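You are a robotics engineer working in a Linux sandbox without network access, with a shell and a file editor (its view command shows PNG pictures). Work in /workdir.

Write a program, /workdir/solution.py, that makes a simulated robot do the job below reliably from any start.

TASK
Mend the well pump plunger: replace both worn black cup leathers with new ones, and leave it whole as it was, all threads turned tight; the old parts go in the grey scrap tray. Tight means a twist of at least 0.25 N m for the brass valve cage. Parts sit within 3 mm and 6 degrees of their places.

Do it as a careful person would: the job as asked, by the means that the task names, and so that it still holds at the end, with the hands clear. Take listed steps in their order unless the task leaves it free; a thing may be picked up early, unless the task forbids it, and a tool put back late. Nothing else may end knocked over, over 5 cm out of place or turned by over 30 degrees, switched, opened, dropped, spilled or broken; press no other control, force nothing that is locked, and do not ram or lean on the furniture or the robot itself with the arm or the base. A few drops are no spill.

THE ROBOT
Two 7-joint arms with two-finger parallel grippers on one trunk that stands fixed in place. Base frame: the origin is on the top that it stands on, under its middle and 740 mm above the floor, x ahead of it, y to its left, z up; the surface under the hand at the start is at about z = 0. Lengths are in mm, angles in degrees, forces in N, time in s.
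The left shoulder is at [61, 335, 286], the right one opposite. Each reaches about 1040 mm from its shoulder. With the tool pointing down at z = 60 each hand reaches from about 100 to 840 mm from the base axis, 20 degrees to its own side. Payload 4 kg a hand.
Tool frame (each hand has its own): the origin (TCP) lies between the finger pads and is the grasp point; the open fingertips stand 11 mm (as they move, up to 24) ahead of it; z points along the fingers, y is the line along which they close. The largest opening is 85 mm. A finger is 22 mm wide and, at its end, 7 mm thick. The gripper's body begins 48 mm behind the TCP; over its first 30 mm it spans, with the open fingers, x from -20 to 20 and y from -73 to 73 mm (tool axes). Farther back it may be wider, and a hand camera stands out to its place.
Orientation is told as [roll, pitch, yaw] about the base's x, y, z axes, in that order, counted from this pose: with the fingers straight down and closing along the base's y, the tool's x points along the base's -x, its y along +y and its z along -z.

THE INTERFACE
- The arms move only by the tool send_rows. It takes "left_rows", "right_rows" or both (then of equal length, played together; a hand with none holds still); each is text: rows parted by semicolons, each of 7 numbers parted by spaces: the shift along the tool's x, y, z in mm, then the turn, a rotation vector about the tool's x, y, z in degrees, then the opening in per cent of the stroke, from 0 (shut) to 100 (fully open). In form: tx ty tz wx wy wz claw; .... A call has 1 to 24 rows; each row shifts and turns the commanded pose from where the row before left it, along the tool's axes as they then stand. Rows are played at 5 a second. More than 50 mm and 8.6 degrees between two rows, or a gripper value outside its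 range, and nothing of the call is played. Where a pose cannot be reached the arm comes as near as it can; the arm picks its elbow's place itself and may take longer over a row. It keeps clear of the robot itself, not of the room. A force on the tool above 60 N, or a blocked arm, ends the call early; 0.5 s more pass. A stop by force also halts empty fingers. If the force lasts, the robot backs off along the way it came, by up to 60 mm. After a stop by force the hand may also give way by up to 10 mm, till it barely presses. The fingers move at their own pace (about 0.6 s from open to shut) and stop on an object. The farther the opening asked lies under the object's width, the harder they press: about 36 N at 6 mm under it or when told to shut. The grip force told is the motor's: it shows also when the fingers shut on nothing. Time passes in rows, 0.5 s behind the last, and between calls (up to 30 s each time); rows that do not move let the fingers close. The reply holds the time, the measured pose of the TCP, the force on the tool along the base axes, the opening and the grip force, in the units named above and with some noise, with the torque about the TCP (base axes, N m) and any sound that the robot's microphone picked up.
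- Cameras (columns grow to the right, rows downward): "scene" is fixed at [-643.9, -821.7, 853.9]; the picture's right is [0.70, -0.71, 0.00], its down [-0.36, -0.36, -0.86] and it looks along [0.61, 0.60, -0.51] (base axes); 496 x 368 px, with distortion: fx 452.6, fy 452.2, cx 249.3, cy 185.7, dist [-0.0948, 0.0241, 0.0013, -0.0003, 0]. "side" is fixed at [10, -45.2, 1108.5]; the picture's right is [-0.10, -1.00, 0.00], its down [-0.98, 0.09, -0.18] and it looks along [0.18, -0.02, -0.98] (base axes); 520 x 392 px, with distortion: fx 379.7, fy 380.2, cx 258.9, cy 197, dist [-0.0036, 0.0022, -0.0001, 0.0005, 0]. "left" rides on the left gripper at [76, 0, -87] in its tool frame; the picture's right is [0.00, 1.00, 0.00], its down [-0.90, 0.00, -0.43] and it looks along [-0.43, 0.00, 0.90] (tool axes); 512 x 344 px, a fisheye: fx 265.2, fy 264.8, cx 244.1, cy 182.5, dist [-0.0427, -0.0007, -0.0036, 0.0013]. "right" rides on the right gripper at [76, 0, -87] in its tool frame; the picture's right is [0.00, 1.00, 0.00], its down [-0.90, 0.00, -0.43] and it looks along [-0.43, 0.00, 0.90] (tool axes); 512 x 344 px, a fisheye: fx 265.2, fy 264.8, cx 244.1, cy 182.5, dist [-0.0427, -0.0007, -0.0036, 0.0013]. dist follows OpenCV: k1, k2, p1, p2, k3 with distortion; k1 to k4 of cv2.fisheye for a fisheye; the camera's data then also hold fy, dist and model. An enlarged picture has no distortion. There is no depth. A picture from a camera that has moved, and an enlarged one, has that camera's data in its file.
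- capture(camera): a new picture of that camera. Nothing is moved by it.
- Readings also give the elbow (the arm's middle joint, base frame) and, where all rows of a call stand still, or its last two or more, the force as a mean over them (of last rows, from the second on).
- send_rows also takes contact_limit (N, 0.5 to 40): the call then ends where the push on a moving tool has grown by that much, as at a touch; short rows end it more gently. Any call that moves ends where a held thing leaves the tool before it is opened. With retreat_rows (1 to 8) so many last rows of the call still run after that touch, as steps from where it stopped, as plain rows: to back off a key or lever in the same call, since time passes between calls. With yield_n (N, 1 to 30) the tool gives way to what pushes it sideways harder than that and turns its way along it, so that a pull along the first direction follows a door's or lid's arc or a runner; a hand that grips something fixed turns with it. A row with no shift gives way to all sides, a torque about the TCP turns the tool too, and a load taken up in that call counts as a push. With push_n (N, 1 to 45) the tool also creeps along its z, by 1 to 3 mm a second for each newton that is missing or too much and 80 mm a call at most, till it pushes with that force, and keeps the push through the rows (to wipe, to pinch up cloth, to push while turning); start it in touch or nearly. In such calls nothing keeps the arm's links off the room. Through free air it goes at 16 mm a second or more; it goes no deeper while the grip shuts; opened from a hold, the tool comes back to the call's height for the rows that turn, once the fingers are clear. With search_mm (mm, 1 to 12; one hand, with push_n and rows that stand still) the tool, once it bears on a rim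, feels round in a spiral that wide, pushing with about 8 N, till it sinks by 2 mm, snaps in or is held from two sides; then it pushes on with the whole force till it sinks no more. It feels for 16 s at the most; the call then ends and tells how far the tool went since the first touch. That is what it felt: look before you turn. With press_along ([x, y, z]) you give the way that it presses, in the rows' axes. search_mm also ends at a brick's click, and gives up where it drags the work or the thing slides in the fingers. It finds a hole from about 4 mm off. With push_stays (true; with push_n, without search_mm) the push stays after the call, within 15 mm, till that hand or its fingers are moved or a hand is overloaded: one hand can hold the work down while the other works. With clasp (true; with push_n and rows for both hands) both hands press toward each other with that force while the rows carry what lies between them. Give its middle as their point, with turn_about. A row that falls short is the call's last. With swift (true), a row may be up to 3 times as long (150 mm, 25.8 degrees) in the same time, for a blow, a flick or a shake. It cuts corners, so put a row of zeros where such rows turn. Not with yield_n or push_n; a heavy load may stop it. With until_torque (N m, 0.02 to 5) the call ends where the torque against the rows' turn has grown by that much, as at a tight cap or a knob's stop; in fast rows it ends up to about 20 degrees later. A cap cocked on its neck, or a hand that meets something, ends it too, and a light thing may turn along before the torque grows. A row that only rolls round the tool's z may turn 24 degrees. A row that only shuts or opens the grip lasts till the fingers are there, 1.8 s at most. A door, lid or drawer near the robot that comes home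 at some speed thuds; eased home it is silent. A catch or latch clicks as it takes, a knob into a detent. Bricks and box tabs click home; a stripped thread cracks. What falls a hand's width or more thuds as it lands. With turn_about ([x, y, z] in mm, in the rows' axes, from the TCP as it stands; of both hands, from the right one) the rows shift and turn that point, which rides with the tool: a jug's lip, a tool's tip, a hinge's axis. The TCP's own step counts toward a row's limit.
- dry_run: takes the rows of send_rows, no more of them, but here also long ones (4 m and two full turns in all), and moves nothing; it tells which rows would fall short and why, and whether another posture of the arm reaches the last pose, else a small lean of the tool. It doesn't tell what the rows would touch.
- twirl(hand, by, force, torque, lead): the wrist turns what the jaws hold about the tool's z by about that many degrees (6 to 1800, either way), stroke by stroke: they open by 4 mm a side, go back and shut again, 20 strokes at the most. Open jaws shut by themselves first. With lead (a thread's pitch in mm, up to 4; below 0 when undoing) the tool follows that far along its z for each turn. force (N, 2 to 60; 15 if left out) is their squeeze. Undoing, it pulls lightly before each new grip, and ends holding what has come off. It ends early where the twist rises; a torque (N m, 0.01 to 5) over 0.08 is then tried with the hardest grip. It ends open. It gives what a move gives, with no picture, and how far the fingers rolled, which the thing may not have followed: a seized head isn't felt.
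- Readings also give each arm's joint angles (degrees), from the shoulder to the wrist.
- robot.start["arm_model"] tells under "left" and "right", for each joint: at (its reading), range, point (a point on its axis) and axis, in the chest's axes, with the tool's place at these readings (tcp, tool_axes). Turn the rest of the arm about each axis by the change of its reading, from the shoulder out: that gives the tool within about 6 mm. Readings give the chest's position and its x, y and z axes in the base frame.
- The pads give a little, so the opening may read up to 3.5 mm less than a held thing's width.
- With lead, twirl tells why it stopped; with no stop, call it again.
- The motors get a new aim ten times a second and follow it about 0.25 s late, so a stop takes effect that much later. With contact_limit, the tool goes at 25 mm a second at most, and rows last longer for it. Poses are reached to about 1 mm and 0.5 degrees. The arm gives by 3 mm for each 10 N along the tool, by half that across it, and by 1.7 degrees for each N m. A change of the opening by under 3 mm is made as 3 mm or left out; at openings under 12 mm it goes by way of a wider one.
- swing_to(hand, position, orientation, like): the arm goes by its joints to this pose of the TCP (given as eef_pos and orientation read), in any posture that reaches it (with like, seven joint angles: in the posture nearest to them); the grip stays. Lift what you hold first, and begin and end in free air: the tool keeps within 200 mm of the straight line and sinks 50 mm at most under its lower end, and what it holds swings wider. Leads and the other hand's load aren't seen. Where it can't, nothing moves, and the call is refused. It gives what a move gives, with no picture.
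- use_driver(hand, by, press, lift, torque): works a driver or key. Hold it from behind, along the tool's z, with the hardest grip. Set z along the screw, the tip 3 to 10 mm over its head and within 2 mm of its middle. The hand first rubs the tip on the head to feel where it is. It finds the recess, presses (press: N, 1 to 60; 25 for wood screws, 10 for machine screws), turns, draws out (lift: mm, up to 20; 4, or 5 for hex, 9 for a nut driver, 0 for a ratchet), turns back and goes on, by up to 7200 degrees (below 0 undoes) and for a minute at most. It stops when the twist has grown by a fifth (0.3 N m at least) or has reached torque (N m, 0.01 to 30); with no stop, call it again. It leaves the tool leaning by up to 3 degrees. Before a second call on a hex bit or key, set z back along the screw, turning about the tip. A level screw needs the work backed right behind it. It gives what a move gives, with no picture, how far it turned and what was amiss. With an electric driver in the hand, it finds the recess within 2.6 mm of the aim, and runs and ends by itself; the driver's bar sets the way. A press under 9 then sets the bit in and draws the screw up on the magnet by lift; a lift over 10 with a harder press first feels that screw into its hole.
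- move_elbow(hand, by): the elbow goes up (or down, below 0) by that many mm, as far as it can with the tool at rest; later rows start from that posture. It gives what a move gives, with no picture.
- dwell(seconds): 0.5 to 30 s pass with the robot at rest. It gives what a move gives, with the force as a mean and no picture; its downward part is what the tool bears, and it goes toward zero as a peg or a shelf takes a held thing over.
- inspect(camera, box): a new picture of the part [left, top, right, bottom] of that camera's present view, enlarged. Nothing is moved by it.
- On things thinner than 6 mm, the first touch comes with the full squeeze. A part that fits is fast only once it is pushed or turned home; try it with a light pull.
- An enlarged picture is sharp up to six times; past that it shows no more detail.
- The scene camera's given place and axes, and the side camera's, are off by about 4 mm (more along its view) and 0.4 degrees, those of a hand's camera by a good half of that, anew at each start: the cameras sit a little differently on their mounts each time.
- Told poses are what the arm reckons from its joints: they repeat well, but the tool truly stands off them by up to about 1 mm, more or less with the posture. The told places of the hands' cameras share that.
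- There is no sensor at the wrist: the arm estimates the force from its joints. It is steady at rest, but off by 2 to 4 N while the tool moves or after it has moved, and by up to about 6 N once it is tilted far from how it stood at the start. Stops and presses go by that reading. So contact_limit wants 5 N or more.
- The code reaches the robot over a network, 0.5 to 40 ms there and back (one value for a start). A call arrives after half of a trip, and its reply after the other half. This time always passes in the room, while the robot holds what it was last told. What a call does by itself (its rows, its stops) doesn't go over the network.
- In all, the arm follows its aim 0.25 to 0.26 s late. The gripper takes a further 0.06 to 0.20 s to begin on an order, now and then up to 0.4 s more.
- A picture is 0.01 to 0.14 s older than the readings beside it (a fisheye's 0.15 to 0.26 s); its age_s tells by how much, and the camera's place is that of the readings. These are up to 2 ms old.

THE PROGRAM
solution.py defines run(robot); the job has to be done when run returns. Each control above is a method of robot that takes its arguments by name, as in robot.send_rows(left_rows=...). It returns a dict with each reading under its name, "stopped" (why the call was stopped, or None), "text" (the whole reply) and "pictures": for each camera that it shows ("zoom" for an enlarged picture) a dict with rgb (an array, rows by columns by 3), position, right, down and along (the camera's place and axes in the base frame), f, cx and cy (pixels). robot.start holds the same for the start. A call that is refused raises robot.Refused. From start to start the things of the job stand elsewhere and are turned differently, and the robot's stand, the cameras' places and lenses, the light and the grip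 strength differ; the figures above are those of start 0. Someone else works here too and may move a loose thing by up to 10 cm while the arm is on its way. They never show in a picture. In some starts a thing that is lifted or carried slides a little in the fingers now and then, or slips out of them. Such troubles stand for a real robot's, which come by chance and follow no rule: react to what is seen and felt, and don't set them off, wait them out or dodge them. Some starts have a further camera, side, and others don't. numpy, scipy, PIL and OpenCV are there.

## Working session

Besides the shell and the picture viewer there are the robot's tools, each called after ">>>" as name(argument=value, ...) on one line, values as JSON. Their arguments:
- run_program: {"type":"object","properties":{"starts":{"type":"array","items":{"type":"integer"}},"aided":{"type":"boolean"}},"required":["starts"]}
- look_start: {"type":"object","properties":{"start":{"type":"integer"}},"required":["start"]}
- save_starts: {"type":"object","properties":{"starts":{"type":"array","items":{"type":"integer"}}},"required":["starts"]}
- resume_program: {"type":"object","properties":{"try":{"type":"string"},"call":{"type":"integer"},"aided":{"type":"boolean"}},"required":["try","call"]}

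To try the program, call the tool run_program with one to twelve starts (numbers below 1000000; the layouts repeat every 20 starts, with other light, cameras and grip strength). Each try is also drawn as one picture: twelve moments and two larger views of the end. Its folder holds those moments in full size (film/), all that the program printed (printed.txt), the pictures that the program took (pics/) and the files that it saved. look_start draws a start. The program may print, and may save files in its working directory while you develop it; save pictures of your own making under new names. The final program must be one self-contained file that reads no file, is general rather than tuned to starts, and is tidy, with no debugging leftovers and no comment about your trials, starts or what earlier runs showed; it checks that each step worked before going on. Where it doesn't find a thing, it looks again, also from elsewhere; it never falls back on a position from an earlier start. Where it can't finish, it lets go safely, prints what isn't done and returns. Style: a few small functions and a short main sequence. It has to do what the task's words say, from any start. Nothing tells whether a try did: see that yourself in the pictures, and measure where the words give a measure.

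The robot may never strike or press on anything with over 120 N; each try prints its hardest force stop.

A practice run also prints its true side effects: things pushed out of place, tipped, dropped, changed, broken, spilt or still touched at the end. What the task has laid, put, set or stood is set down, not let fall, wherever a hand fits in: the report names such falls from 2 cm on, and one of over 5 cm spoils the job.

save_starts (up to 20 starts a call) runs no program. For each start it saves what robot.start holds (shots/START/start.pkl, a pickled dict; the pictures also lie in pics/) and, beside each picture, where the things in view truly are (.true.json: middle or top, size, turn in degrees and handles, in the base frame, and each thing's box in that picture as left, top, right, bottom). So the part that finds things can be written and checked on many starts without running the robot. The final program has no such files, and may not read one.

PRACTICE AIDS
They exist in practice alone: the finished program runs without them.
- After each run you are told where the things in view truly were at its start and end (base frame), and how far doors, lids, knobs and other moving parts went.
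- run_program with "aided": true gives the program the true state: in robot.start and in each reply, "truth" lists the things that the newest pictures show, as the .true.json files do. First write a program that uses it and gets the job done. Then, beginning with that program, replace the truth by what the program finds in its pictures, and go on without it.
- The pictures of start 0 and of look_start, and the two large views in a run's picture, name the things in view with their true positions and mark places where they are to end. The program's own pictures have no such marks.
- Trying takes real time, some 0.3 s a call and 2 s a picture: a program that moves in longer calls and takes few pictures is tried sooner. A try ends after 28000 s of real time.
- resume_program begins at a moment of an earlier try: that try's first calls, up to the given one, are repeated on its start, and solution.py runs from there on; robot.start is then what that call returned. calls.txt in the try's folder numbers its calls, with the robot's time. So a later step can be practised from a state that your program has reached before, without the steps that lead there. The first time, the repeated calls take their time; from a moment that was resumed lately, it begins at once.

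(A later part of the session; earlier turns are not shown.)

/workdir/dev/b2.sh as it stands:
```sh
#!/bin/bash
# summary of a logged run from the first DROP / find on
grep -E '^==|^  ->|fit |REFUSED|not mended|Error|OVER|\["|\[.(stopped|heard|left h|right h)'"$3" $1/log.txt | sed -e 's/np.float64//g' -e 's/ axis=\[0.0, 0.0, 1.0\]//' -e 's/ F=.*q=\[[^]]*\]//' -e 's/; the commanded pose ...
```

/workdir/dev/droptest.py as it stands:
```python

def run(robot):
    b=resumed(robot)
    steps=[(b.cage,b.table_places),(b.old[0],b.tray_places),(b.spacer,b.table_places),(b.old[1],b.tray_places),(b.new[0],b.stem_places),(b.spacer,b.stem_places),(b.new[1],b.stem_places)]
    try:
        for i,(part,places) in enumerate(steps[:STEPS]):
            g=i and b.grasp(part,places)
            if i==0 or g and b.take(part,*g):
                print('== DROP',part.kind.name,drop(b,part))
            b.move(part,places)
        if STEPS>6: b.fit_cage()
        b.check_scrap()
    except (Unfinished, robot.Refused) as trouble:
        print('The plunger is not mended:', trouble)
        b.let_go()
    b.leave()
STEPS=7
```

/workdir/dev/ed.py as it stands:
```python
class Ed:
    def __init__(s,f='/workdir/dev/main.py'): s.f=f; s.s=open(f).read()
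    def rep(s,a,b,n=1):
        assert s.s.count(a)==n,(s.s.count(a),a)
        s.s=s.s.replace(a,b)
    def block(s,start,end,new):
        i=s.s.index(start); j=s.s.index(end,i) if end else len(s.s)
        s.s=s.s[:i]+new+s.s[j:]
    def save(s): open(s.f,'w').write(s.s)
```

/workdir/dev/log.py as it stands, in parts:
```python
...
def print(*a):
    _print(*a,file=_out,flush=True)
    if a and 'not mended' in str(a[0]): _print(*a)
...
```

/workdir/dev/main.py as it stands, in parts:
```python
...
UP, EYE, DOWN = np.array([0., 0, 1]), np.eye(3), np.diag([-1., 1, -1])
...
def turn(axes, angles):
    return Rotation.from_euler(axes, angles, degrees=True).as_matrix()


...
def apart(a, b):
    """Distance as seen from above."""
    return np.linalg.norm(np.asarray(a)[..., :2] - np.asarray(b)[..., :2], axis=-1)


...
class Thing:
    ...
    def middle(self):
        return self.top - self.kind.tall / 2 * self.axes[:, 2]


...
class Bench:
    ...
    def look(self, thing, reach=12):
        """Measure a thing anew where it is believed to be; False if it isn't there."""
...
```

```bash
cd /workdir; bash dev/b2.sh $(ls -d runs/* | tail -1) 150 '|TRUTH new' | head -190
```

```text
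 TRUTH new tan cup leather [([310.0, 138.0, 9.0], -146.0, 0), ([169.0, 246.0, 9.0], 72.0, 0)]
 fit valve cage from [319.1, 225.2, 183.1] -> [319.0, 226.4, 168.7] yaw=120.4 axis=[-0.0, 0.0, 1.0] score=0.76
 -> look_in_hand ((-0.5), [-1.03, -0.45, 12.38])
 10 l go<lower<set_down            t=191.3 p=[319.6, 224.2, 69.5] o=[0.0, -0.5, 119.7] ["stopped in row 3: touch
 -> set_down True
 fit valve cage from [319.4, 225.4, 58.0] -> [319.7, 224.8, 58.0] yaw=120.0 score=0.87
 -> put True
 fit FALLEN new leather from [167.8, 242.3, 8.5] -> [169.4, 244.5, 11.1] axis=[-0.01, 0.02, 1.0] score=0.86
 TRUTH new tan cup leather [([169.0, 246.0, 122.0], 72.0, 0)]
 -> take True
 TRUTH new tan cup leather [([169.0, 246.0, 167.0], 72.0, 0)]
 TRUTH new tan cup leather [([354.0, -104.0, 174.0], 46.0, 102)]
 TRUTH new tan cup leather [([354.0, -105.0, 102.0], 46.0, 102)]
 TRUTH new tan cup leather [([356.0, -105.0, 75.0], 20.0, 127)]
== FLIP
 TRUTH new tan cup leather [([296.0, -117.0, 10.0], 21.0, 178)]
 TRUTH new tan cup leather [([294.0, -116.0, 9.0], 21.0, 180)]
== TILT 180
== move new leather
== find new leather
 fit new leather from [295.0, -115.0, 17.0] -> [293.8, -115.6, 17.0] yaw=-0.0 score=0.65
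 fit new leather from [325.0, 210.0, 17.0] -> [324.4, 210.6, 17.0] yaw=-0.0 score=0.41
 fit new leather from [640.0, -2.5, 17.0] -> [638.1, -2.5, 17.0] yaw=-0.0 score=0.30
 fit new leather from [293.8, -115.6, 17.0] -> [294.6, -115.8, 17.0] yaw=-0.0 score=0.40
 fit new leather from [324.4, 210.6, 17.0] -> [323.5, 211.5, 17.0] yaw=-0.0 score=0.20
 fit new leather from [638.1, -2.5, 17.0] -> [639.0, 6.6, 17.0] yaw=-0.0 score=0.15
 fit FALLEN new leather from [297.2, -118.7, 22.0] -> [295.7, -117.4, 14.5] axis=[0.04, -0.0, -1.0] score=0.95
 -> find found
 -> grasp ('right', 105, 135)
 fit FALLEN new leather from [295.7, -117.4, 14.5] -> [295.2, -114.1, 11.3] axis=[-0.01, -0.03, -1.0] score=0.85
 52 r go<lower<take                t=263.9 p=[300.5, -105.1, 49.8] o=[0.4, -43.9, -114.2] ["stopped in row 3: touch
 -> take False
 -> grasp ('left', 270, 135)
 59 l go<travel<take               t=280.6 p=[291.7, -125.2, 201.7] o=[-0.6, -41.8, 80.1] ['left hand out of reach, approached as far as the arm can: 
 -> take False
 -> grasp ('left', 105, 135)
 fit FALLEN new leather from [295.2, -114.1, 11.3] -> [295.6, -113.9, 11.0] axis=[-0.01, -0.01, -1.0] score=0.80
 67 l go<lower<take                t=298.4 p=[300.3, -105.1, 51.1] o=[-1.0, -45.9, -113.2] ["stopped in row 3: touch
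 -> take False
 -> grasp ('right', 105, 135)
 fit FALLEN new leather from [295.6, -113.9, 11.0] -> [295.6, -113.8, 11.0] axis=[-0.01, -0.01, -1.0] score=0.84
 78 r go<lower<take                t=324.5 p=[300.1, -103.4, 50.2] o=[-2.0, -44.7, -112.7] ["stopped in row 3: touch
 -> take False
 -> grasp ('right', 30, 135)
 fit FALLEN new leather from [295.6, -113.8, 11.0] -> [293.3, -115.2, 10.3] axis=[0.04, -0.03, -1.0] score=0.86
 86 r go<lower<take                t=339.1 p=[284.4, -108.3, 49.4] o=[0.2, -45.8, -39.6] ["stopped in row 3: touch
 -> take False
 -> grasp ('left', 105, 135)
 fit FALLEN new leather from [293.3, -115.2, 10.3] -> [295.7, -113.9, 11.2] axis=[-0.01, -0.03, -1.0] score=0.82
 -> take False
 -> grasp ('left', 270, 135)
 99 l go<travel<take               t=369.8 p=[295.9, -114.1, 198.4] o=[2.9, -44.4, 152.3] ['left hand out of reach, approached as far as the arm can: 
 -> take False
 -> grasp ('left', 0, 135)
 fit FALLEN new leather from [295.7, -113.9, 11.2] -> [292.7, -115.6, 11.3] axis=[0.03, -0.0, -1.0] score=0.81
 TRUTH new tan cup leather [([295.0, -120.0, 9.0], 21.0, 180)]
 TRUTH new tan cup leather [([296.0, -118.0, 135.0], 22.0, 179)]
 -> take True
 TRUTH new tan cup leather [([296.0, -119.0, 165.0], 21.0, 179)]
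 TRUTH new tan cup leather [([344.0, -114.0, 168.0], -115.0, 88)]
 TRUTH new tan cup leather [([358.0, -104.0, 173.0], -64.0, 73)]
 TRUTH new tan cup leather [([358.0, -105.0, 51.0], -64.0, 73)]
 TRUTH new tan cup leather [([358.0, -105.0, 38.0], -64.0, 73)]
 TRUTH new tan cup leather [([358.0, -105.0, 26.0], -64.0, 73)]
 117 l go<lower<set_down            t=407.6 p=[336.5, -105.0, 35.4] o=[0.0, 60.4, -179.5] ["stopped in row 2: touch
 TRUTH new tan cup leather [([358.0, -105.0, 26.0], -63.0, 73)]
 -> set_down True
 TRUTH new tan cup leather [([328.0, -103.0, 9.0], -31.0, 0)]
 fit new leather from [350.4, -104.9, 17.0] -> [334.5, -101.2, 17.0] yaw=-179.5 score=0.14
 -> put False
== find new leather
 fit new leather from [330.0, -105.0, 17.0] -> [329.4, -104.4, 17.0] yaw=-0.0 score=0.77
 fit new leather from [325.0, 212.5, 17.0] -> [324.4, 210.6, 17.0] yaw=-0.0 score=0.40
 fit new leather from [640.0, -2.5, 17.0] -> [638.8, -2.5, 17.0] yaw=-0.0 score=0.29
 fit new leather from [329.4, -104.4, 17.0] -> [328.2, -102.9, 17.0] yaw=-0.0 score=0.93
 -> find found
 -> grasp ('left', 105, 0)
 fit new leather from [328.2, -102.9, 17.0] -> [328.4, -102.6, 17.0] yaw=-0.0 score=0.99
 fit new leather from [328.4, -102.6, 17.0] -> [328.8, -102.6, 17.0] yaw=-0.0 score=0.97
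 TRUTH new tan cup leather [([329.0, -103.0, 9.0], -31.0, 0)]
 TRUTH new tan cup leather [([329.0, -103.0, 125.0], -31.0, 0)]
 -> take True
 TRUTH new tan cup leather [([351.0, -105.0, 123.0], -121.0, 0)]
 TRUTH new tan cup leather [([351.0, -105.0, 124.0], -121.0, 0)]
 fit new leather from [350.3, -105.1, 140.1] -> [350.9, -105.0, 131.9] yaw=15.2 axis=[-0.0, 0.0, 1.0] score=0.68
 -> look_in_hand ((-0.3), [-0.62, -0.01, 6.19])
 TRUTH new tan cup leather [([349.0, -105.0, 54.0], -121.0, 0)]
 TRUTH new tan cup leather [([350.0, -105.0, 40.0], -121.0, 0)]
 TRUTH new tan cup leather [([350.0, -105.0, 26.0], -121.0, 0)]
 TRUTH new tan cup leather [([349.0, -105.0, 12.0], -121.0, 0)]
 146 l go<lower<set_down            t=441.0 p=[349.9, -105.1, 23.3] o=[0.0, -0.4, 14.7] ["stopped in row 3: touch
 TRUTH new tan cup leather [([350.0, -105.0, 9.0], -121.0, 0)]
 -> set_down True
 fit new leather from [350.5, -104.9, 17.0] -> [350.3, -104.9, 17.0] yaw=14.7 score=1.00
 -> put True
 -> move done
 fit FALLEN new leather from [308.2, 134.3, 8.5] -> [310.5, 137.8, 10.6] axis=[-0.0, 0.01, 1.0] score=0.85
 TRUTH new tan cup leather [([310.0, 139.0, 9.0], -147.0, 0)]
 TRUTH new tan cup leather [([310.0, 140.0, 123.0], -147.0, 0)]
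 -> take True
TypeError: 'NoneType' object is not subscriptable
```

```bash
cd /workdir; python3 - <<'E'
import sys; sys.path.insert(0,'dev')
from main import *
for p,o in (([300.5,-105.1,49.8],[0.4,-43.9,-114.2]),([284.4,-108.3,49.4],[0.2,-45.8,-39.6])):
    R=turn('xyz',o)@DOWN
    for b in [(0,0,-75),(0,0,-120),(0,0,-180),(78,0,-92),(55,25,-175),(55,-25,-175),(0,46,-25),(0,-46,-25),(0,42,-55),(0,-42,-55)]: print(b,np.round(p+R@b))
    print()
E
grep -E '^ +(4[4-9]|5[0-3]|8[2-7]) ' runs/050_start53/log.txt | cut -c1-210; grep 'TRUTH grey' runs/050_start53/log.txt; ls runs/050_start53/film
```

```text
(0, 0, -75) [321. -57. 104.]
(0, 0, -120) [334. -29. 136.]
(0, 0, -180) [351.   9. 179.]
(78, 0, -92) [349.   5.  62.]
(55, 25, -175) [388.  32. 138.]
(55, -25, -175) [343.  52. 138.]
(0, 46, -25) [ 349. -108.   68.]
(0, -46, -25) [265. -71.  68.]
(0, 42, -55) [354. -87.  90.]
(0, -42, -55) [277. -53.  89.]

(0, 0, -75) [243. -74. 102.]
(0, 0, -120) [218. -54. 133.]
(0, 0, -180) [185. -27. 175.]
(78, 0, -92) [191. -32.  58.]
(55, 25, -175) [174.  15. 132.]
(55, -25, -175) [142. -24. 132.]
(0, 46, -25) [300. -61.  67.]
(0, -46, -25) [ 241. -132.   67.]
(0, 42, -55) [281. -51.  88.]
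(0, -42, -55) [ 227. -116.   88.]

  44 l go<withdraw<leave            t=246.0 p=[269.3, 89.3, 399.5] o=[-0.3, 10.2, 90.4] F=[-0.5, 0.3, -2.6] M=[-0.18, -0.28, -0.04] w=85.2 q=[-16, -6, -50, 94, -13, 84, 56] 
  45 l swing<park<leave             t=248.8 p=[259.5, 420.4, 500.6] o=[-0.1, 0.1, 143.0] F=[1.4, 0.2, -2.3] M=[0.21, 0.07, -0.02] w=85.2 q=[-27, -10, -1, 80, 0, 110, 62] 
  46 r swing<use<travel             t=252.4 p=[269.9, -90.0, 400.0] o=[-0.2, 10.1, -90.2] F=[-0.3, -0.4, 0.4] M=[0.19, -0.24, -0.01] w=85.2 q=[36, -4, -4, 94, -8, 84, 50] 
  47 r go<travel<take               t=254.5 p=[300.9, -107.6, 199.9] o=[3.3, -44.3, -116.6] F=[1.6, -2.2, 1.5] M=[0.23, 0.17, -0.19] w=65.3 q=[52, 41, -1, 84, 11, 98, 9] 
  48 r go<travel<take               t=255.6 p=[299.2, -106.7, 105.9] o=[2.4, -44.4, -115.9] F=[0.7, -2.1, 2.0] M=[0.18, 0.04, -0.03] w=65.3 q=[52, 50, -2, 88, 11, 86, 6] 
  50 r inspect zoom<look<still_there
  51 r go<take<move                 t=262.8 p=[300.8, -104.6, 51.8] o=[1.6, -43.9, -115.1] F=[-0.2, -5.5, 6.9] M=[0.81, 0.12, 0.06] w=65.5 q=[51, 55, -2, 88, 12, 80, 6] 
  52 r go<lower<take                t=263.9 p=[300.5, -105.1, 49.8] o=[0.4, -43.9, -114.2] F=[-0.8, -1.2, 0.8] M=[-0.02, -0.08, 0.08] w=65.3 q=[51, 55, -2, 88, 11, 80, 7] ["stopped in row 3 (right hand): the fo
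  53 r grip<take<move               t=264.6 p=[300.4, -105.2, 50.0] o=[0.5, -44.1, -114.3] F=[-0.6, -1.9, 1.1] M=[0.04, -0.02, 0.08] w=65.3 q=[51, 56, -2, 88, 12, 80, 7] 
  82 r go<travel<take               t=331.0 p=[286.5, -106.7, 102.2] o=[-1.4, -45.5, -38.4] F=[0.7, 1.2, 0.6] M=[-0.25, 0.03, -0.06] w=65.3 q=[66, 41, -21, 121, 54, 68, 12] 
  84 r inspect zoom<look<still_there
  85 r go<take<move                 t=338.1 p=[283.7, -108.5, 49.2] o=[-0.9, -44.9, -39.0] F=[0.1, -2.1, 2.7] M=[0.08, 0.07, 0.09] w=65.3 q=[67, 48, -19, 122, 59, 63, 4] 
  86 r go<lower<take                t=339.1 p=[284.4, -108.3, 49.4] o=[0.2, -45.8, -39.6] F=[1.1, -1.3, 2.3] M=[-0.02, 0.06, -0.1] w=65.3 q=[68, 49, -18, 122, 60, 63, 3] ["stopped in row 3 (right hand): the for
  87 r grip<take<move               t=339.8 p=[284.9, -108.4, 49.6] o=[0.3, -46.1, -39.6] F=[2.3, -2.8, 4.0] M=[0.18, 0.13, -0.21] w=65.3 q=[69, 49, -18, 122, 60, 63, 3] 
        TRUTH grey scrap tray [([270.0, -250.0, 17.0], -90.0, 0)]
        TRUTH grey scrap tray [([275.0, -243.0, 17.0], -89.0, 0)]
        TRUTH grey scrap tray [([275.0, -242.0, 17.0], -89.0, 0)]
00_180s.png
01_206s.png
02_220s.png
03_246s.png
04_263s.png
05_297s.png
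06_314s.png
07_351s.png
08_370s.png
09_412s.png
10_434s.png
11_462s.png
```

View /workdir/runs/050_start53/film.png

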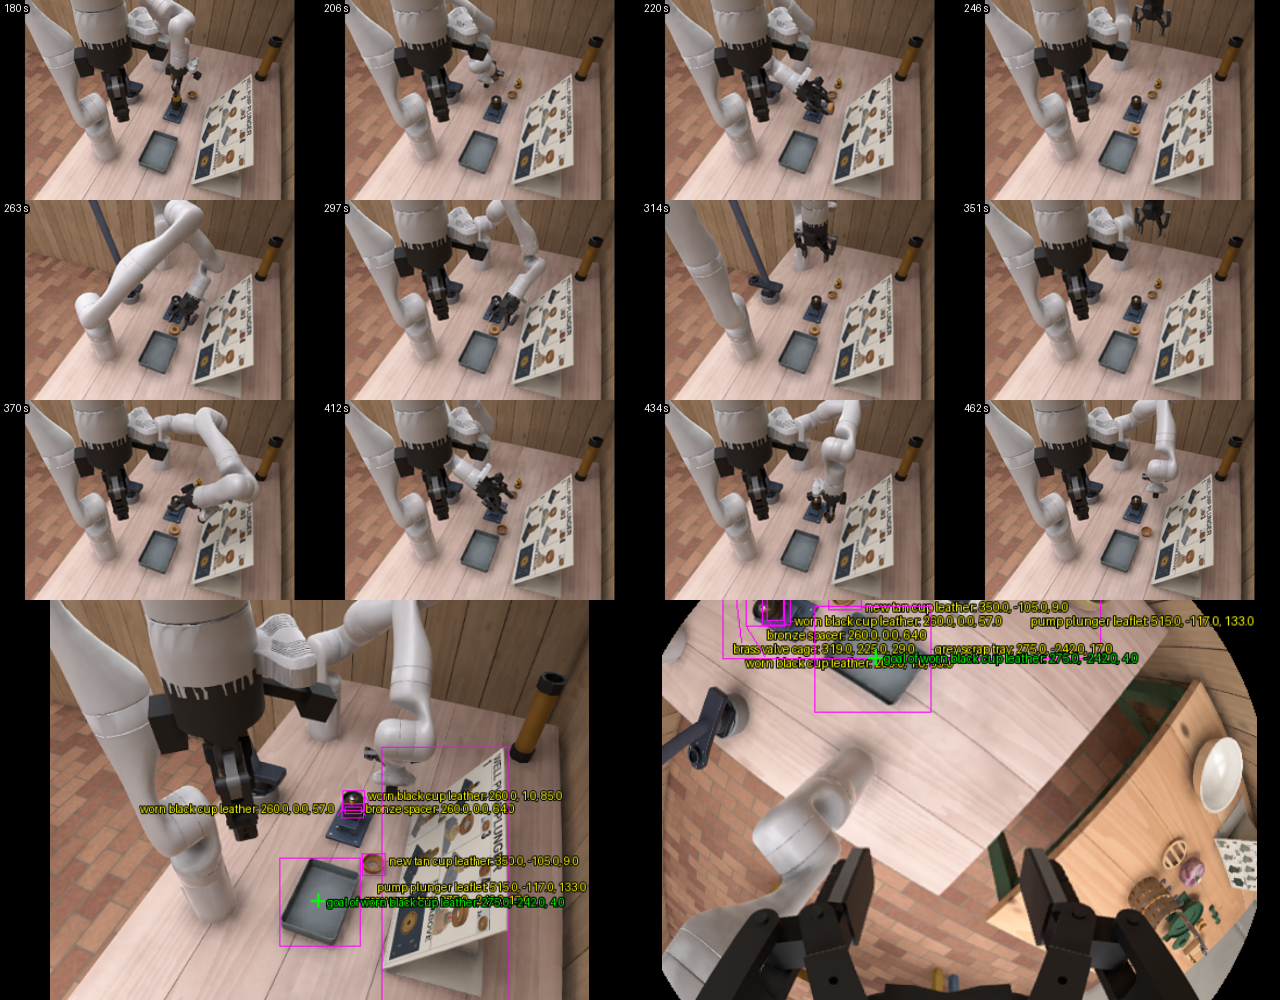

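```bash
cd /workdir; grep -n -B8 -A1 'TRUTH grey scrap tray \[(\[275.0, -243' runs/050_start53/log.txt | cut -c1-260; grep -E '^ +(5[4-9]|60|61) ' runs/050_start53/log.txt | cut -c1-420
```

```text
154- 103 l go<travel<take               t=378.8 p=[285.1, -111.5, 102.8] o=[-2.7, -44.7, -7.3] F=[-2.2, -2.5, 2.5] M=[0.11, -0.19, 0.35] w=65.3 q=[61, 48, -41, 115, 90, 72, 29] 
155- 105 l inspect zoom<look<still_there
156-       fit FALLEN new leather from [295.7, -113.9, 11.2] -> [292.7, -115.6, 11.3] axis=[0.03, -0.0, -1.0] score=0.81 cpu=5.4
157- 106 l go<take<move                 t=386.1 p=[280.4, -114.8, 49.6] o=[-2.5, -44.6, -7.7] F=[1.1, -1.3, 1.3] M=[0.08, 0.07, 0.18] w=65.3 q=[64, 55, -37, 114, 95, 72, 22] 
158- 107 l go<lower<take                t=387.4 p=[281.9, -113.1, 36.5] o=[0.6, -46.4, -9.6] F=[-0.6, -2.3, 2.6] M=[0.35, 0.12, 0.17] w=65.3 q=[66, 58, -35, 113, 95, 74, 22] 
159- 108 l go<lower<take                t=388.7 p=[280.5, -114.3, 23.3] o=[-0.3, -46.7, -8.9] F=[-0.3, -0.7, 3.9] M=[-0.06, 0.15, 0.21] w=65.3 q=[67, 60, -34, 113, 97, 74, 19] 
160- 109 l grip<take<move               t=390.3 p=[279.6, -116.7, 26.0] o=[-0.7, -47.0, -8.9] F=[-1.4, -3.7, 7.2] M=[-0.22, 0.08, 0.02] w=49.2 q=[67, 60, -35, 113, 97, 74, 19] 
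161-        TRUTH new tan cup leather [([295.0, -120.0, 9.0], 21.0, 180)]
162:        TRUTH grey scrap tray [([275.0, -243.0, 17.0], -89.0, 0)]
163- 110 l go<rise<take                 t=392.2 p=[280.7, -115.7, 152.5] o=[1.1, -46.7, -9.7] F=[-0.8, -3.1, 0.2] M=[0.23, -0.13, 0.13] w=49.2 q=[62, 44, -42, 111, 83, 76, 38] 
  54 r go<rise<withdraw             t=266.6 p=[299.8, -104.6, 200.7] o=[0.7, -46.7, -114.5] F=[1.7, -0.8, 1.2] M=[-0.03, 0.1, -0.2] w=65.3 q=[51, 43, -3, 82, 11, 101, 9] 
  55 r go<withdraw<leave            t=268.7 p=[271.1, -90.8, 400.2] o=[0.3, 10.0, -90.0] F=[0.3, -0.9, 0.0] M=[0.06, 0.02, 0.03] w=65.3 q=[36, -5, -5, 95, -8, 83, 50] 
  56 r swing<park<leave             t=272.1 p=[259.6, -420.2, 500.2] o=[-0.1, 0.3, -142.7] F=[0.7, -0.4, 1.1] M=[0.13, 0.14, 0.13] w=65.3 q=[-22, -10, 2, 80, 0, 110, 62] 
  57 l swing<use<travel             t=275.8 p=[269.4, 89.5, 399.6] o=[-0.2, 9.9, 90.2] F=[-0.7, 0.8, -0.6] M=[-0.16, -0.04, -0.1] w=85.2 q=[39, -5, -2, 95, -8, 83, 49] 
  58 l go<travel<take               t=279.9 p=[291.7, -125.3, 201.3] o=[-0.6, -41.8, 80.1] F=[1.0, -1.8, -1.0] M=[0.51, -0.05, 0.0] w=65.3 q=[78, 63, 16, 36, 9, 117, 36] 
  59 l go<travel<take               t=280.6 p=[291.7, -125.2, 201.7] o=[-0.6, -41.8, 80.1] F=[1.0, -1.9, -1.0] M=[0.52, -0.04, 0.0] w=65.3 q=[78, 63, 16, 36, 9, 117, 36] ['left hand out of reach, approached as far as the arm can: row 1 (row 1: joint 6 at its end (1 is at the shoulder); short by 34.0 m']
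  60 l go<withdraw<travel           t=283.2 p=[270.8, 91.1, 400.6] o=[0.0, 10.2, 90.1] F=[-1.2, -1.3, -2.5] M=[-0.08, -0.22, 0.17] w=65.3 q=[61, -6, 18, 95, -6, 83, 47] 
  61 l grip<take<move               t=283.9 p=[270.7, 90.7, 400.3] o=[0.0, 10.1, 90.1] F=[-1.1, -1.3, -2.5] M=[-0.07, -0.22, 0.17] w=65.3 q=[61, -5, 18, 95, -6, 83, 47] 
```

```bash
cd /workdir/dev; python3 - <<'E'
from ed import Ed
e=Ed()
e.rep("""                  (0, s * (half + 14), -25, 17), (0, s * (half + 10), -55, 22), (55, s * 25, -175, 32)]
""","""                  (0, s * (half + 14), -25, 17), (0, s * (half + 10), -55, 22), (55, s * 25, -175, 32),
                  (10, s * 58, -80, 14), (-10, s * 58, -80, 14)]
""")
e.rep("""        top, axis = part.top, part.axes[:, 2]
        return self.look(part) and apart(top, part.top) < 10 and axis @ part.axes[:, 2] > .95
""",'''        """Look at a part again. A fallen one that a leaning finger hides is taken to lie as before."""
        top, axis = part.top, part.axes[:, 2]
        part.lost = not (self.look(part) or part.fallen)
        return not part.lost and apart(top, part.top) < 10 and axis @ part.axes[:, 2] > .95
''')
e.rep("""[0] + 28 * UP, R):
            if not (on_stem""","""[0] + 28 * UP, R, contact_limit=12):
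            if not (on_stem""")
e.rep("for _ in range(12):\n            if part.lost","for _ in range(16):\n            if part.lost")
e.save()
E
awk 'length>120{print FILENAME": "FNR": "length}' main.py; cd ..; cat dev/main.py dev/resumed.py dev/droptest.py dev/log.py > solution.py
```

```text
(no output)
```

>>> resume_program(try="013_start49", call=134, aided=true)

```text
start 49: the program ran to its end; ended at 751 s after 276 calls; force stops 0; side effects: none; picture: runs/051_start49/film.png
truly, at the start (base frame, mm): new tan cup leather middle [101.0, 115.0, 9.0], turned 85.0 degrees; bronze spacer middle [210.0, 50.0, 64.0], turned -90.0 degrees; new tan cup leather middle [181.0, 324.0, 9.0], turned 49.0 degrees; brass valve cage middle [210.0, 50.0, 109.0], turned -90.0 degrees; worn black cup leather middle [210.0, 50.0, 57.0], turned -90.0 degrees; worn black cup leather middle [210.0, 50.0, 84.0], turned -90.0 degrees; well scrap top [220.0, -200.0, 4.0], turned -90.0 degrees; pump cylinder middle [610.0, 500.0, 135.0], turned -90.0 degrees; pump plunger leaflet middle [577.0, 167.0, 133.0], turned -85.0 degrees
truly, at the end (base frame, mm): new tan cup leather middle [101.0, 115.0, 9.0], turned 85.0 degrees; bronze spacer middle [67.0, -18.0, 20.0], turned 43.0 degrees; new tan cup leather middle [181.0, 324.0, 9.0], turned 49.0 degrees; brass valve cage middle [286.0, 163.0, 29.0], turned 133.0 degrees; worn black cup leather middle [210.0, 50.0, 57.0], turned -90.0 degrees; worn black cup leather middle [220.0, -148.0, 13.0], turned -82.0 degrees; well scrap top [220.0, -200.0, 4.0], turned -90.0 degrees
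The plunger is not mended: the spacer did not get to its place
```

```bash
cd /workdir; bash dev/b2.sh $(ls -d runs/* | tail -1) 150 | grep -v -E 'score=0.[012]' | head -220
```

```text
== DROP valve cage (59.474162375639565, 310.7591531270727)
== move valve cage
== find valve cage
 fit FALLEN valve cage from [343.4, -59.9, 22.0] -> [344.0, -65.2, 19.5] axis=[-0.35, 0.92, -0.18] score=0.58
 -> find found
 -> grasp ('left', 90, -75)
 -> take True
 27 l go<lower<set_down            t=236.4 p=[288.4, 156.3, 58.7] o=[0.0, -60.0, 105.3] ["stopped in row 2: touch
 -> set_down True
 fit valve cage from [284.7, 169.7, 58.0] -> [285.3, 163.3, 58.0] yaw=102.9 score=0.79
 -> put True
 -> move done
 -> grasp ('left', 75, 0)
 fit worn leather from [209.7, 49.9, 93.0] -> [209.0, 49.2, 96.8] yaw=-0.0 score=0.62
 -> take True
== DROP worn leather (25.39720274993176, 161.8333651209572)
== move worn leather
== find worn leather
 fit worn leather from [107.5, 27.5, 17.0] -> [106.9, 28.8, 17.0] yaw=-0.0 score=0.92
 fit worn leather from [-20.0, 500.0, 17.0] -> [-19.4, 500.0, 17.0] yaw=-0.0 score=0.31
 fit worn leather from [106.9, 28.8, 17.0] -> [105.4, 30.2, 17.0] yaw=-0.0 score=0.91
 -> find found
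 -> grasp ('right', 225, -15)
 fit worn leather from [105.4, 30.2, 17.0] -> [104.6, 30.2, 17.0] yaw=-0.0 score=0.71
 fit worn leather from [104.6, 30.2, 17.0] -> [104.6, 28.8, 17.0] yaw=-0.0 score=0.73
 -> take True
 fit scrap tray from [217.0, -200.9, 33.0] -> [220.4, -192.0, 33.0] yaw=-0.5 score=0.54
 fit worn leather from [221.2, -155.3, 140.8] -> [221.6, -160.2, 130.2] yaw=-90.1 axis=[0.0, -0.0, 1.0] score=0.55
 -> look_in_hand ((-15.0), [-7.35, 0.49, 12.48])
 77 r go<lower<set_down            t=300.6 p=[220.4, -145.4, 27.7] o=[0.1, -15.2, -90.3] ["stopped in row 4: touch
 -> set_down True
 fit worn leather from [220.9, -155.8, 21.0] -> [220.1, -149.0, 21.0] yaw=-90.3 score=0.67
 -> put True
 -> move done
 -> grasp ('right', 285, 0)
 fit spacer from [210.2, 49.9, 76.0] -> [210.0, 50.3, 76.5] yaw=-0.0 score=0.64
 -> take True
 93 r grip<drop                    t=320.7 p=[164.6, 75.9, 153.0] o=[-0.1, 0.4, -75.2] ['heard: thud']
== DROP spacer (52.008969297495014, 150.7338833930768)
== move spacer
== find spacer
 fit spacer from [597.5, 195.0, 24.0] -> [609.8, 197.1, 24.0] yaw=-0.0 score=0.33
 fit FALLEN spacer from [68.8, -15.2, 22.0] -> [67.0, -16.3, 21.4] axis=[-0.69, 0.72, 0.02] score=0.54
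 fit FALLEN spacer from [266.4, 162.0, 22.0] -> [282.6, 162.1, 13.6] axis=[-0.08, -0.02, 1.0] score=0.54
 fit spacer from [72.5, -5.0, 24.0] -> [71.2, -5.0, 24.0] yaw=-0.0 score=0.30
 fit FALLEN spacer from [63.5, -12.7, 22.0] -> [68.2, -16.6, 21.7] axis=[-0.68, 0.74, 0.0] score=0.83
 -> find found
 -> grasp ('right', 150, -120)
 fit FALLEN spacer from [68.2, -16.6, 21.7] -> [68.4, -17.8, 20.4] axis=[-0.7, 0.71, 0.0] score=0.85
 120 r go<lower<take                t=368.0 p=[77.6, -20.2, 53.4] o=[19.6, -28.5, 123.9] ["right hand out of reach, approached as far as the arm can: 
 -> take False
 -> grasp ('left', 150, -120)
 fit FALLEN spacer from [68.4, -17.8, 20.4] -> [68.2, -18.0, 20.4] axis=[-0.69, 0.73, -0.0] score=0.82
 131 l go<lower<take                t=395.2 p=[76.4, -20.0, 54.1] o=[19.8, -28.5, 124.1] ["left hand out of reach, approached as far as the arm can: r
 -> take False
 -> grasp ('left', 150, -120)
 fit FALLEN spacer from [68.2, -18.0, 20.4] -> [68.1, -18.0, 20.4] axis=[-0.7, 0.71, 0.0] score=0.80
 139 l go<lower<take                t=410.0 p=[76.7, -21.3, 52.8] o=[19.8, -28.4, 124.1] ["left hand out of reach, approached as far as the arm can: r
 -> take False
 -> grasp ('right', 150, -120)
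 fit FALLEN spacer from [68.1, -18.0, 20.4] -> [68.8, -18.3, 20.7] axis=[-0.7, 0.72, -0.03] score=0.83
 150 r go<lower<take                t=439.3 p=[77.5, -21.5, 53.2] o=[19.6, -27.6, 124.6] ["right hand out of reach, approached as far as the arm can: 
 -> take False
 -> grasp ('right', 150, -120)
 fit FALLEN spacer from [68.8, -18.3, 20.7] -> [69.0, -17.8, 20.5] axis=[-0.67, 0.74, -0.01] score=0.85
 158 r go<lower<take                t=453.6 p=[77.7, -21.2, 53.4] o=[19.6, -27.3, 123.5] ["right hand out of reach, approached as far as the arm can: 
 -> take False
 -> grasp ('left', 150, -120)
 fit FALLEN spacer from [69.0, -17.8, 20.5] -> [67.9, -17.7, 20.4] axis=[-0.69, 0.72, -0.0] score=0.87
 169 l go<lower<take                t=482.4 p=[77.1, -20.7, 53.7] o=[19.7, -28.1, 123.2] ["left hand out of reach, approached as far as the arm can: r
 -> take False
 -> grasp ('left', 150, -120)
 fit FALLEN spacer from [67.9, -17.7, 20.4] -> [67.8, -17.7, 20.4] axis=[-0.71, 0.71, 0.0] score=0.84
 177 l go<lower<take                t=497.1 p=[77.0, -20.2, 53.1] o=[19.6, -28.4, 124.5] ["left hand out of reach, approached as far as the arm can: r
 -> take False
 -> grasp ('right', 150, -120)
 fit FALLEN spacer from [67.8, -17.7, 20.4] -> [69.3, -18.3, 20.7] axis=[-0.68, 0.74, -0.03] score=0.82
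 188 r go<lower<take                t=526.4 p=[77.1, -21.5, 53.8] o=[19.5, -27.9, 124.0] ["right hand out of reach, approached as far as the arm can: 
 -> take False
 -> grasp ('left', 120, -120)
 fit FALLEN spacer from [69.3, -18.3, 20.7] -> [67.9, -17.4, 20.4] axis=[-0.68, 0.73, 0.0] score=0.83
 198 l go<take<move                 t=555.1 p=[71.4, -25.1, 70.8] o=[-14.3, -27.6, 139.6] ["left hand out of reach, approached as far as the arm can: 
 -> take False
 -> grasp ('right', 150, -120)
 fit FALLEN spacer from [67.9, -17.4, 20.4] -> [68.8, -18.5, 20.5] axis=[-0.7, 0.71, -0.01] score=0.80
 209 r go<lower<take                t=584.5 p=[77.8, -21.4, 53.3] o=[19.7, -28.6, 124.0] ["right hand out of reach, approached as far as the arm can: 
 -> take False
 -> grasp ('left', 165, -120)
 fit FALLEN spacer from [68.8, -18.5, 20.5] -> [68.4, -17.8, 20.5] axis=[-0.69, 0.73, -0.01] score=0.84
 221 l go<lower<take                t=614.6 p=[79.4, -18.8, 44.9] o=[35.8, -24.8, 116.9] ["left hand out of reach, approached as far as the arm can: r
 -> take False
 -> grasp ('right', 150, -120)
 fit FALLEN spacer from [68.4, -17.8, 20.5] -> [69.0, -18.1, 20.4] axis=[-0.69, 0.73, -0.0] score=0.83
 232 r go<lower<take                t=643.1 p=[77.6, -20.8, 53.4] o=[19.9, -28.4, 123.7] ["right hand out of reach, approached as far as the arm can: 
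 -> take False
 -> grasp ('left', 120, -120)
 fit FALLEN spacer from [69.0, -18.1, 20.4] -> [67.7, -17.4, 20.4] axis=[-0.68, 0.73, 0.0] score=0.79
 242 l go<take<move                 t=670.7 p=[71.7, -25.9, 70.1] o=[-14.4, -29.1, 140.5] ["left hand out of reach, approached as far as the arm can: 
 -> take False
 -> grasp ('left', 165, -120)
 fit FALLEN spacer from [67.7, -17.4, 20.4] -> [68.0, -17.9, 20.7] axis=[-0.69, 0.72, 0.02] score=0.81
 251 l go<lower<take                t=686.9 p=[79.3, -18.7, 44.1] o=[36.5, -26.3, 116.3] ["left hand out of reach, approached as far as the arm can: r
 -> take False
 -> grasp ('right', 150, -120)
 fit FALLEN spacer from [68.0, -17.9, 20.7] -> [68.2, -18.3, 20.5] axis=[-0.67, 0.74, -0.01] score=0.84
 262 r go<lower<take                t=714.4 p=[76.3, -21.3, 53.7] o=[19.7, -29.0, 123.3] ["right hand out of reach, approached as far as the arm can: 
 -> take False
 -> grasp ('left', 120, -120)
 fit FALLEN spacer from [68.2, -18.3, 20.5] -> [67.1, -18.4, 20.4] axis=[-0.68, 0.73, 0.0] score=0.81
 272 l go<take<move                 t=741.9 p=[70.9, -26.2, 70.6] o=[-14.4, -28.8, 139.1] ["left hand out of reach, approached as far as the arm can: 
 -> take False
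The plunger is not mended: the spacer did not get to its place
```

```bash
cd /workdir/dev; python3 - <<'E'
from ed import Ed
e=Ed()
e.rep("""        taken = [t.top for t in self.things if t is not thing and not t.lost and t.kind.width and kind.width]
""","""        others = [t for t in self.things if t is not thing and not t.lost and t.kind.width and kind.width]
        taken = [place for t in others for place in (t.top, t.middle())]
""")
e.save()
E
awk 'length>120{print FILENAME": "FNR": "length}' main.py; cd ..; cp dev/main.py solution.py; cp dev/main.py dev/main_052.py; wc -l solution.py
```

```text
889 solution.py
```

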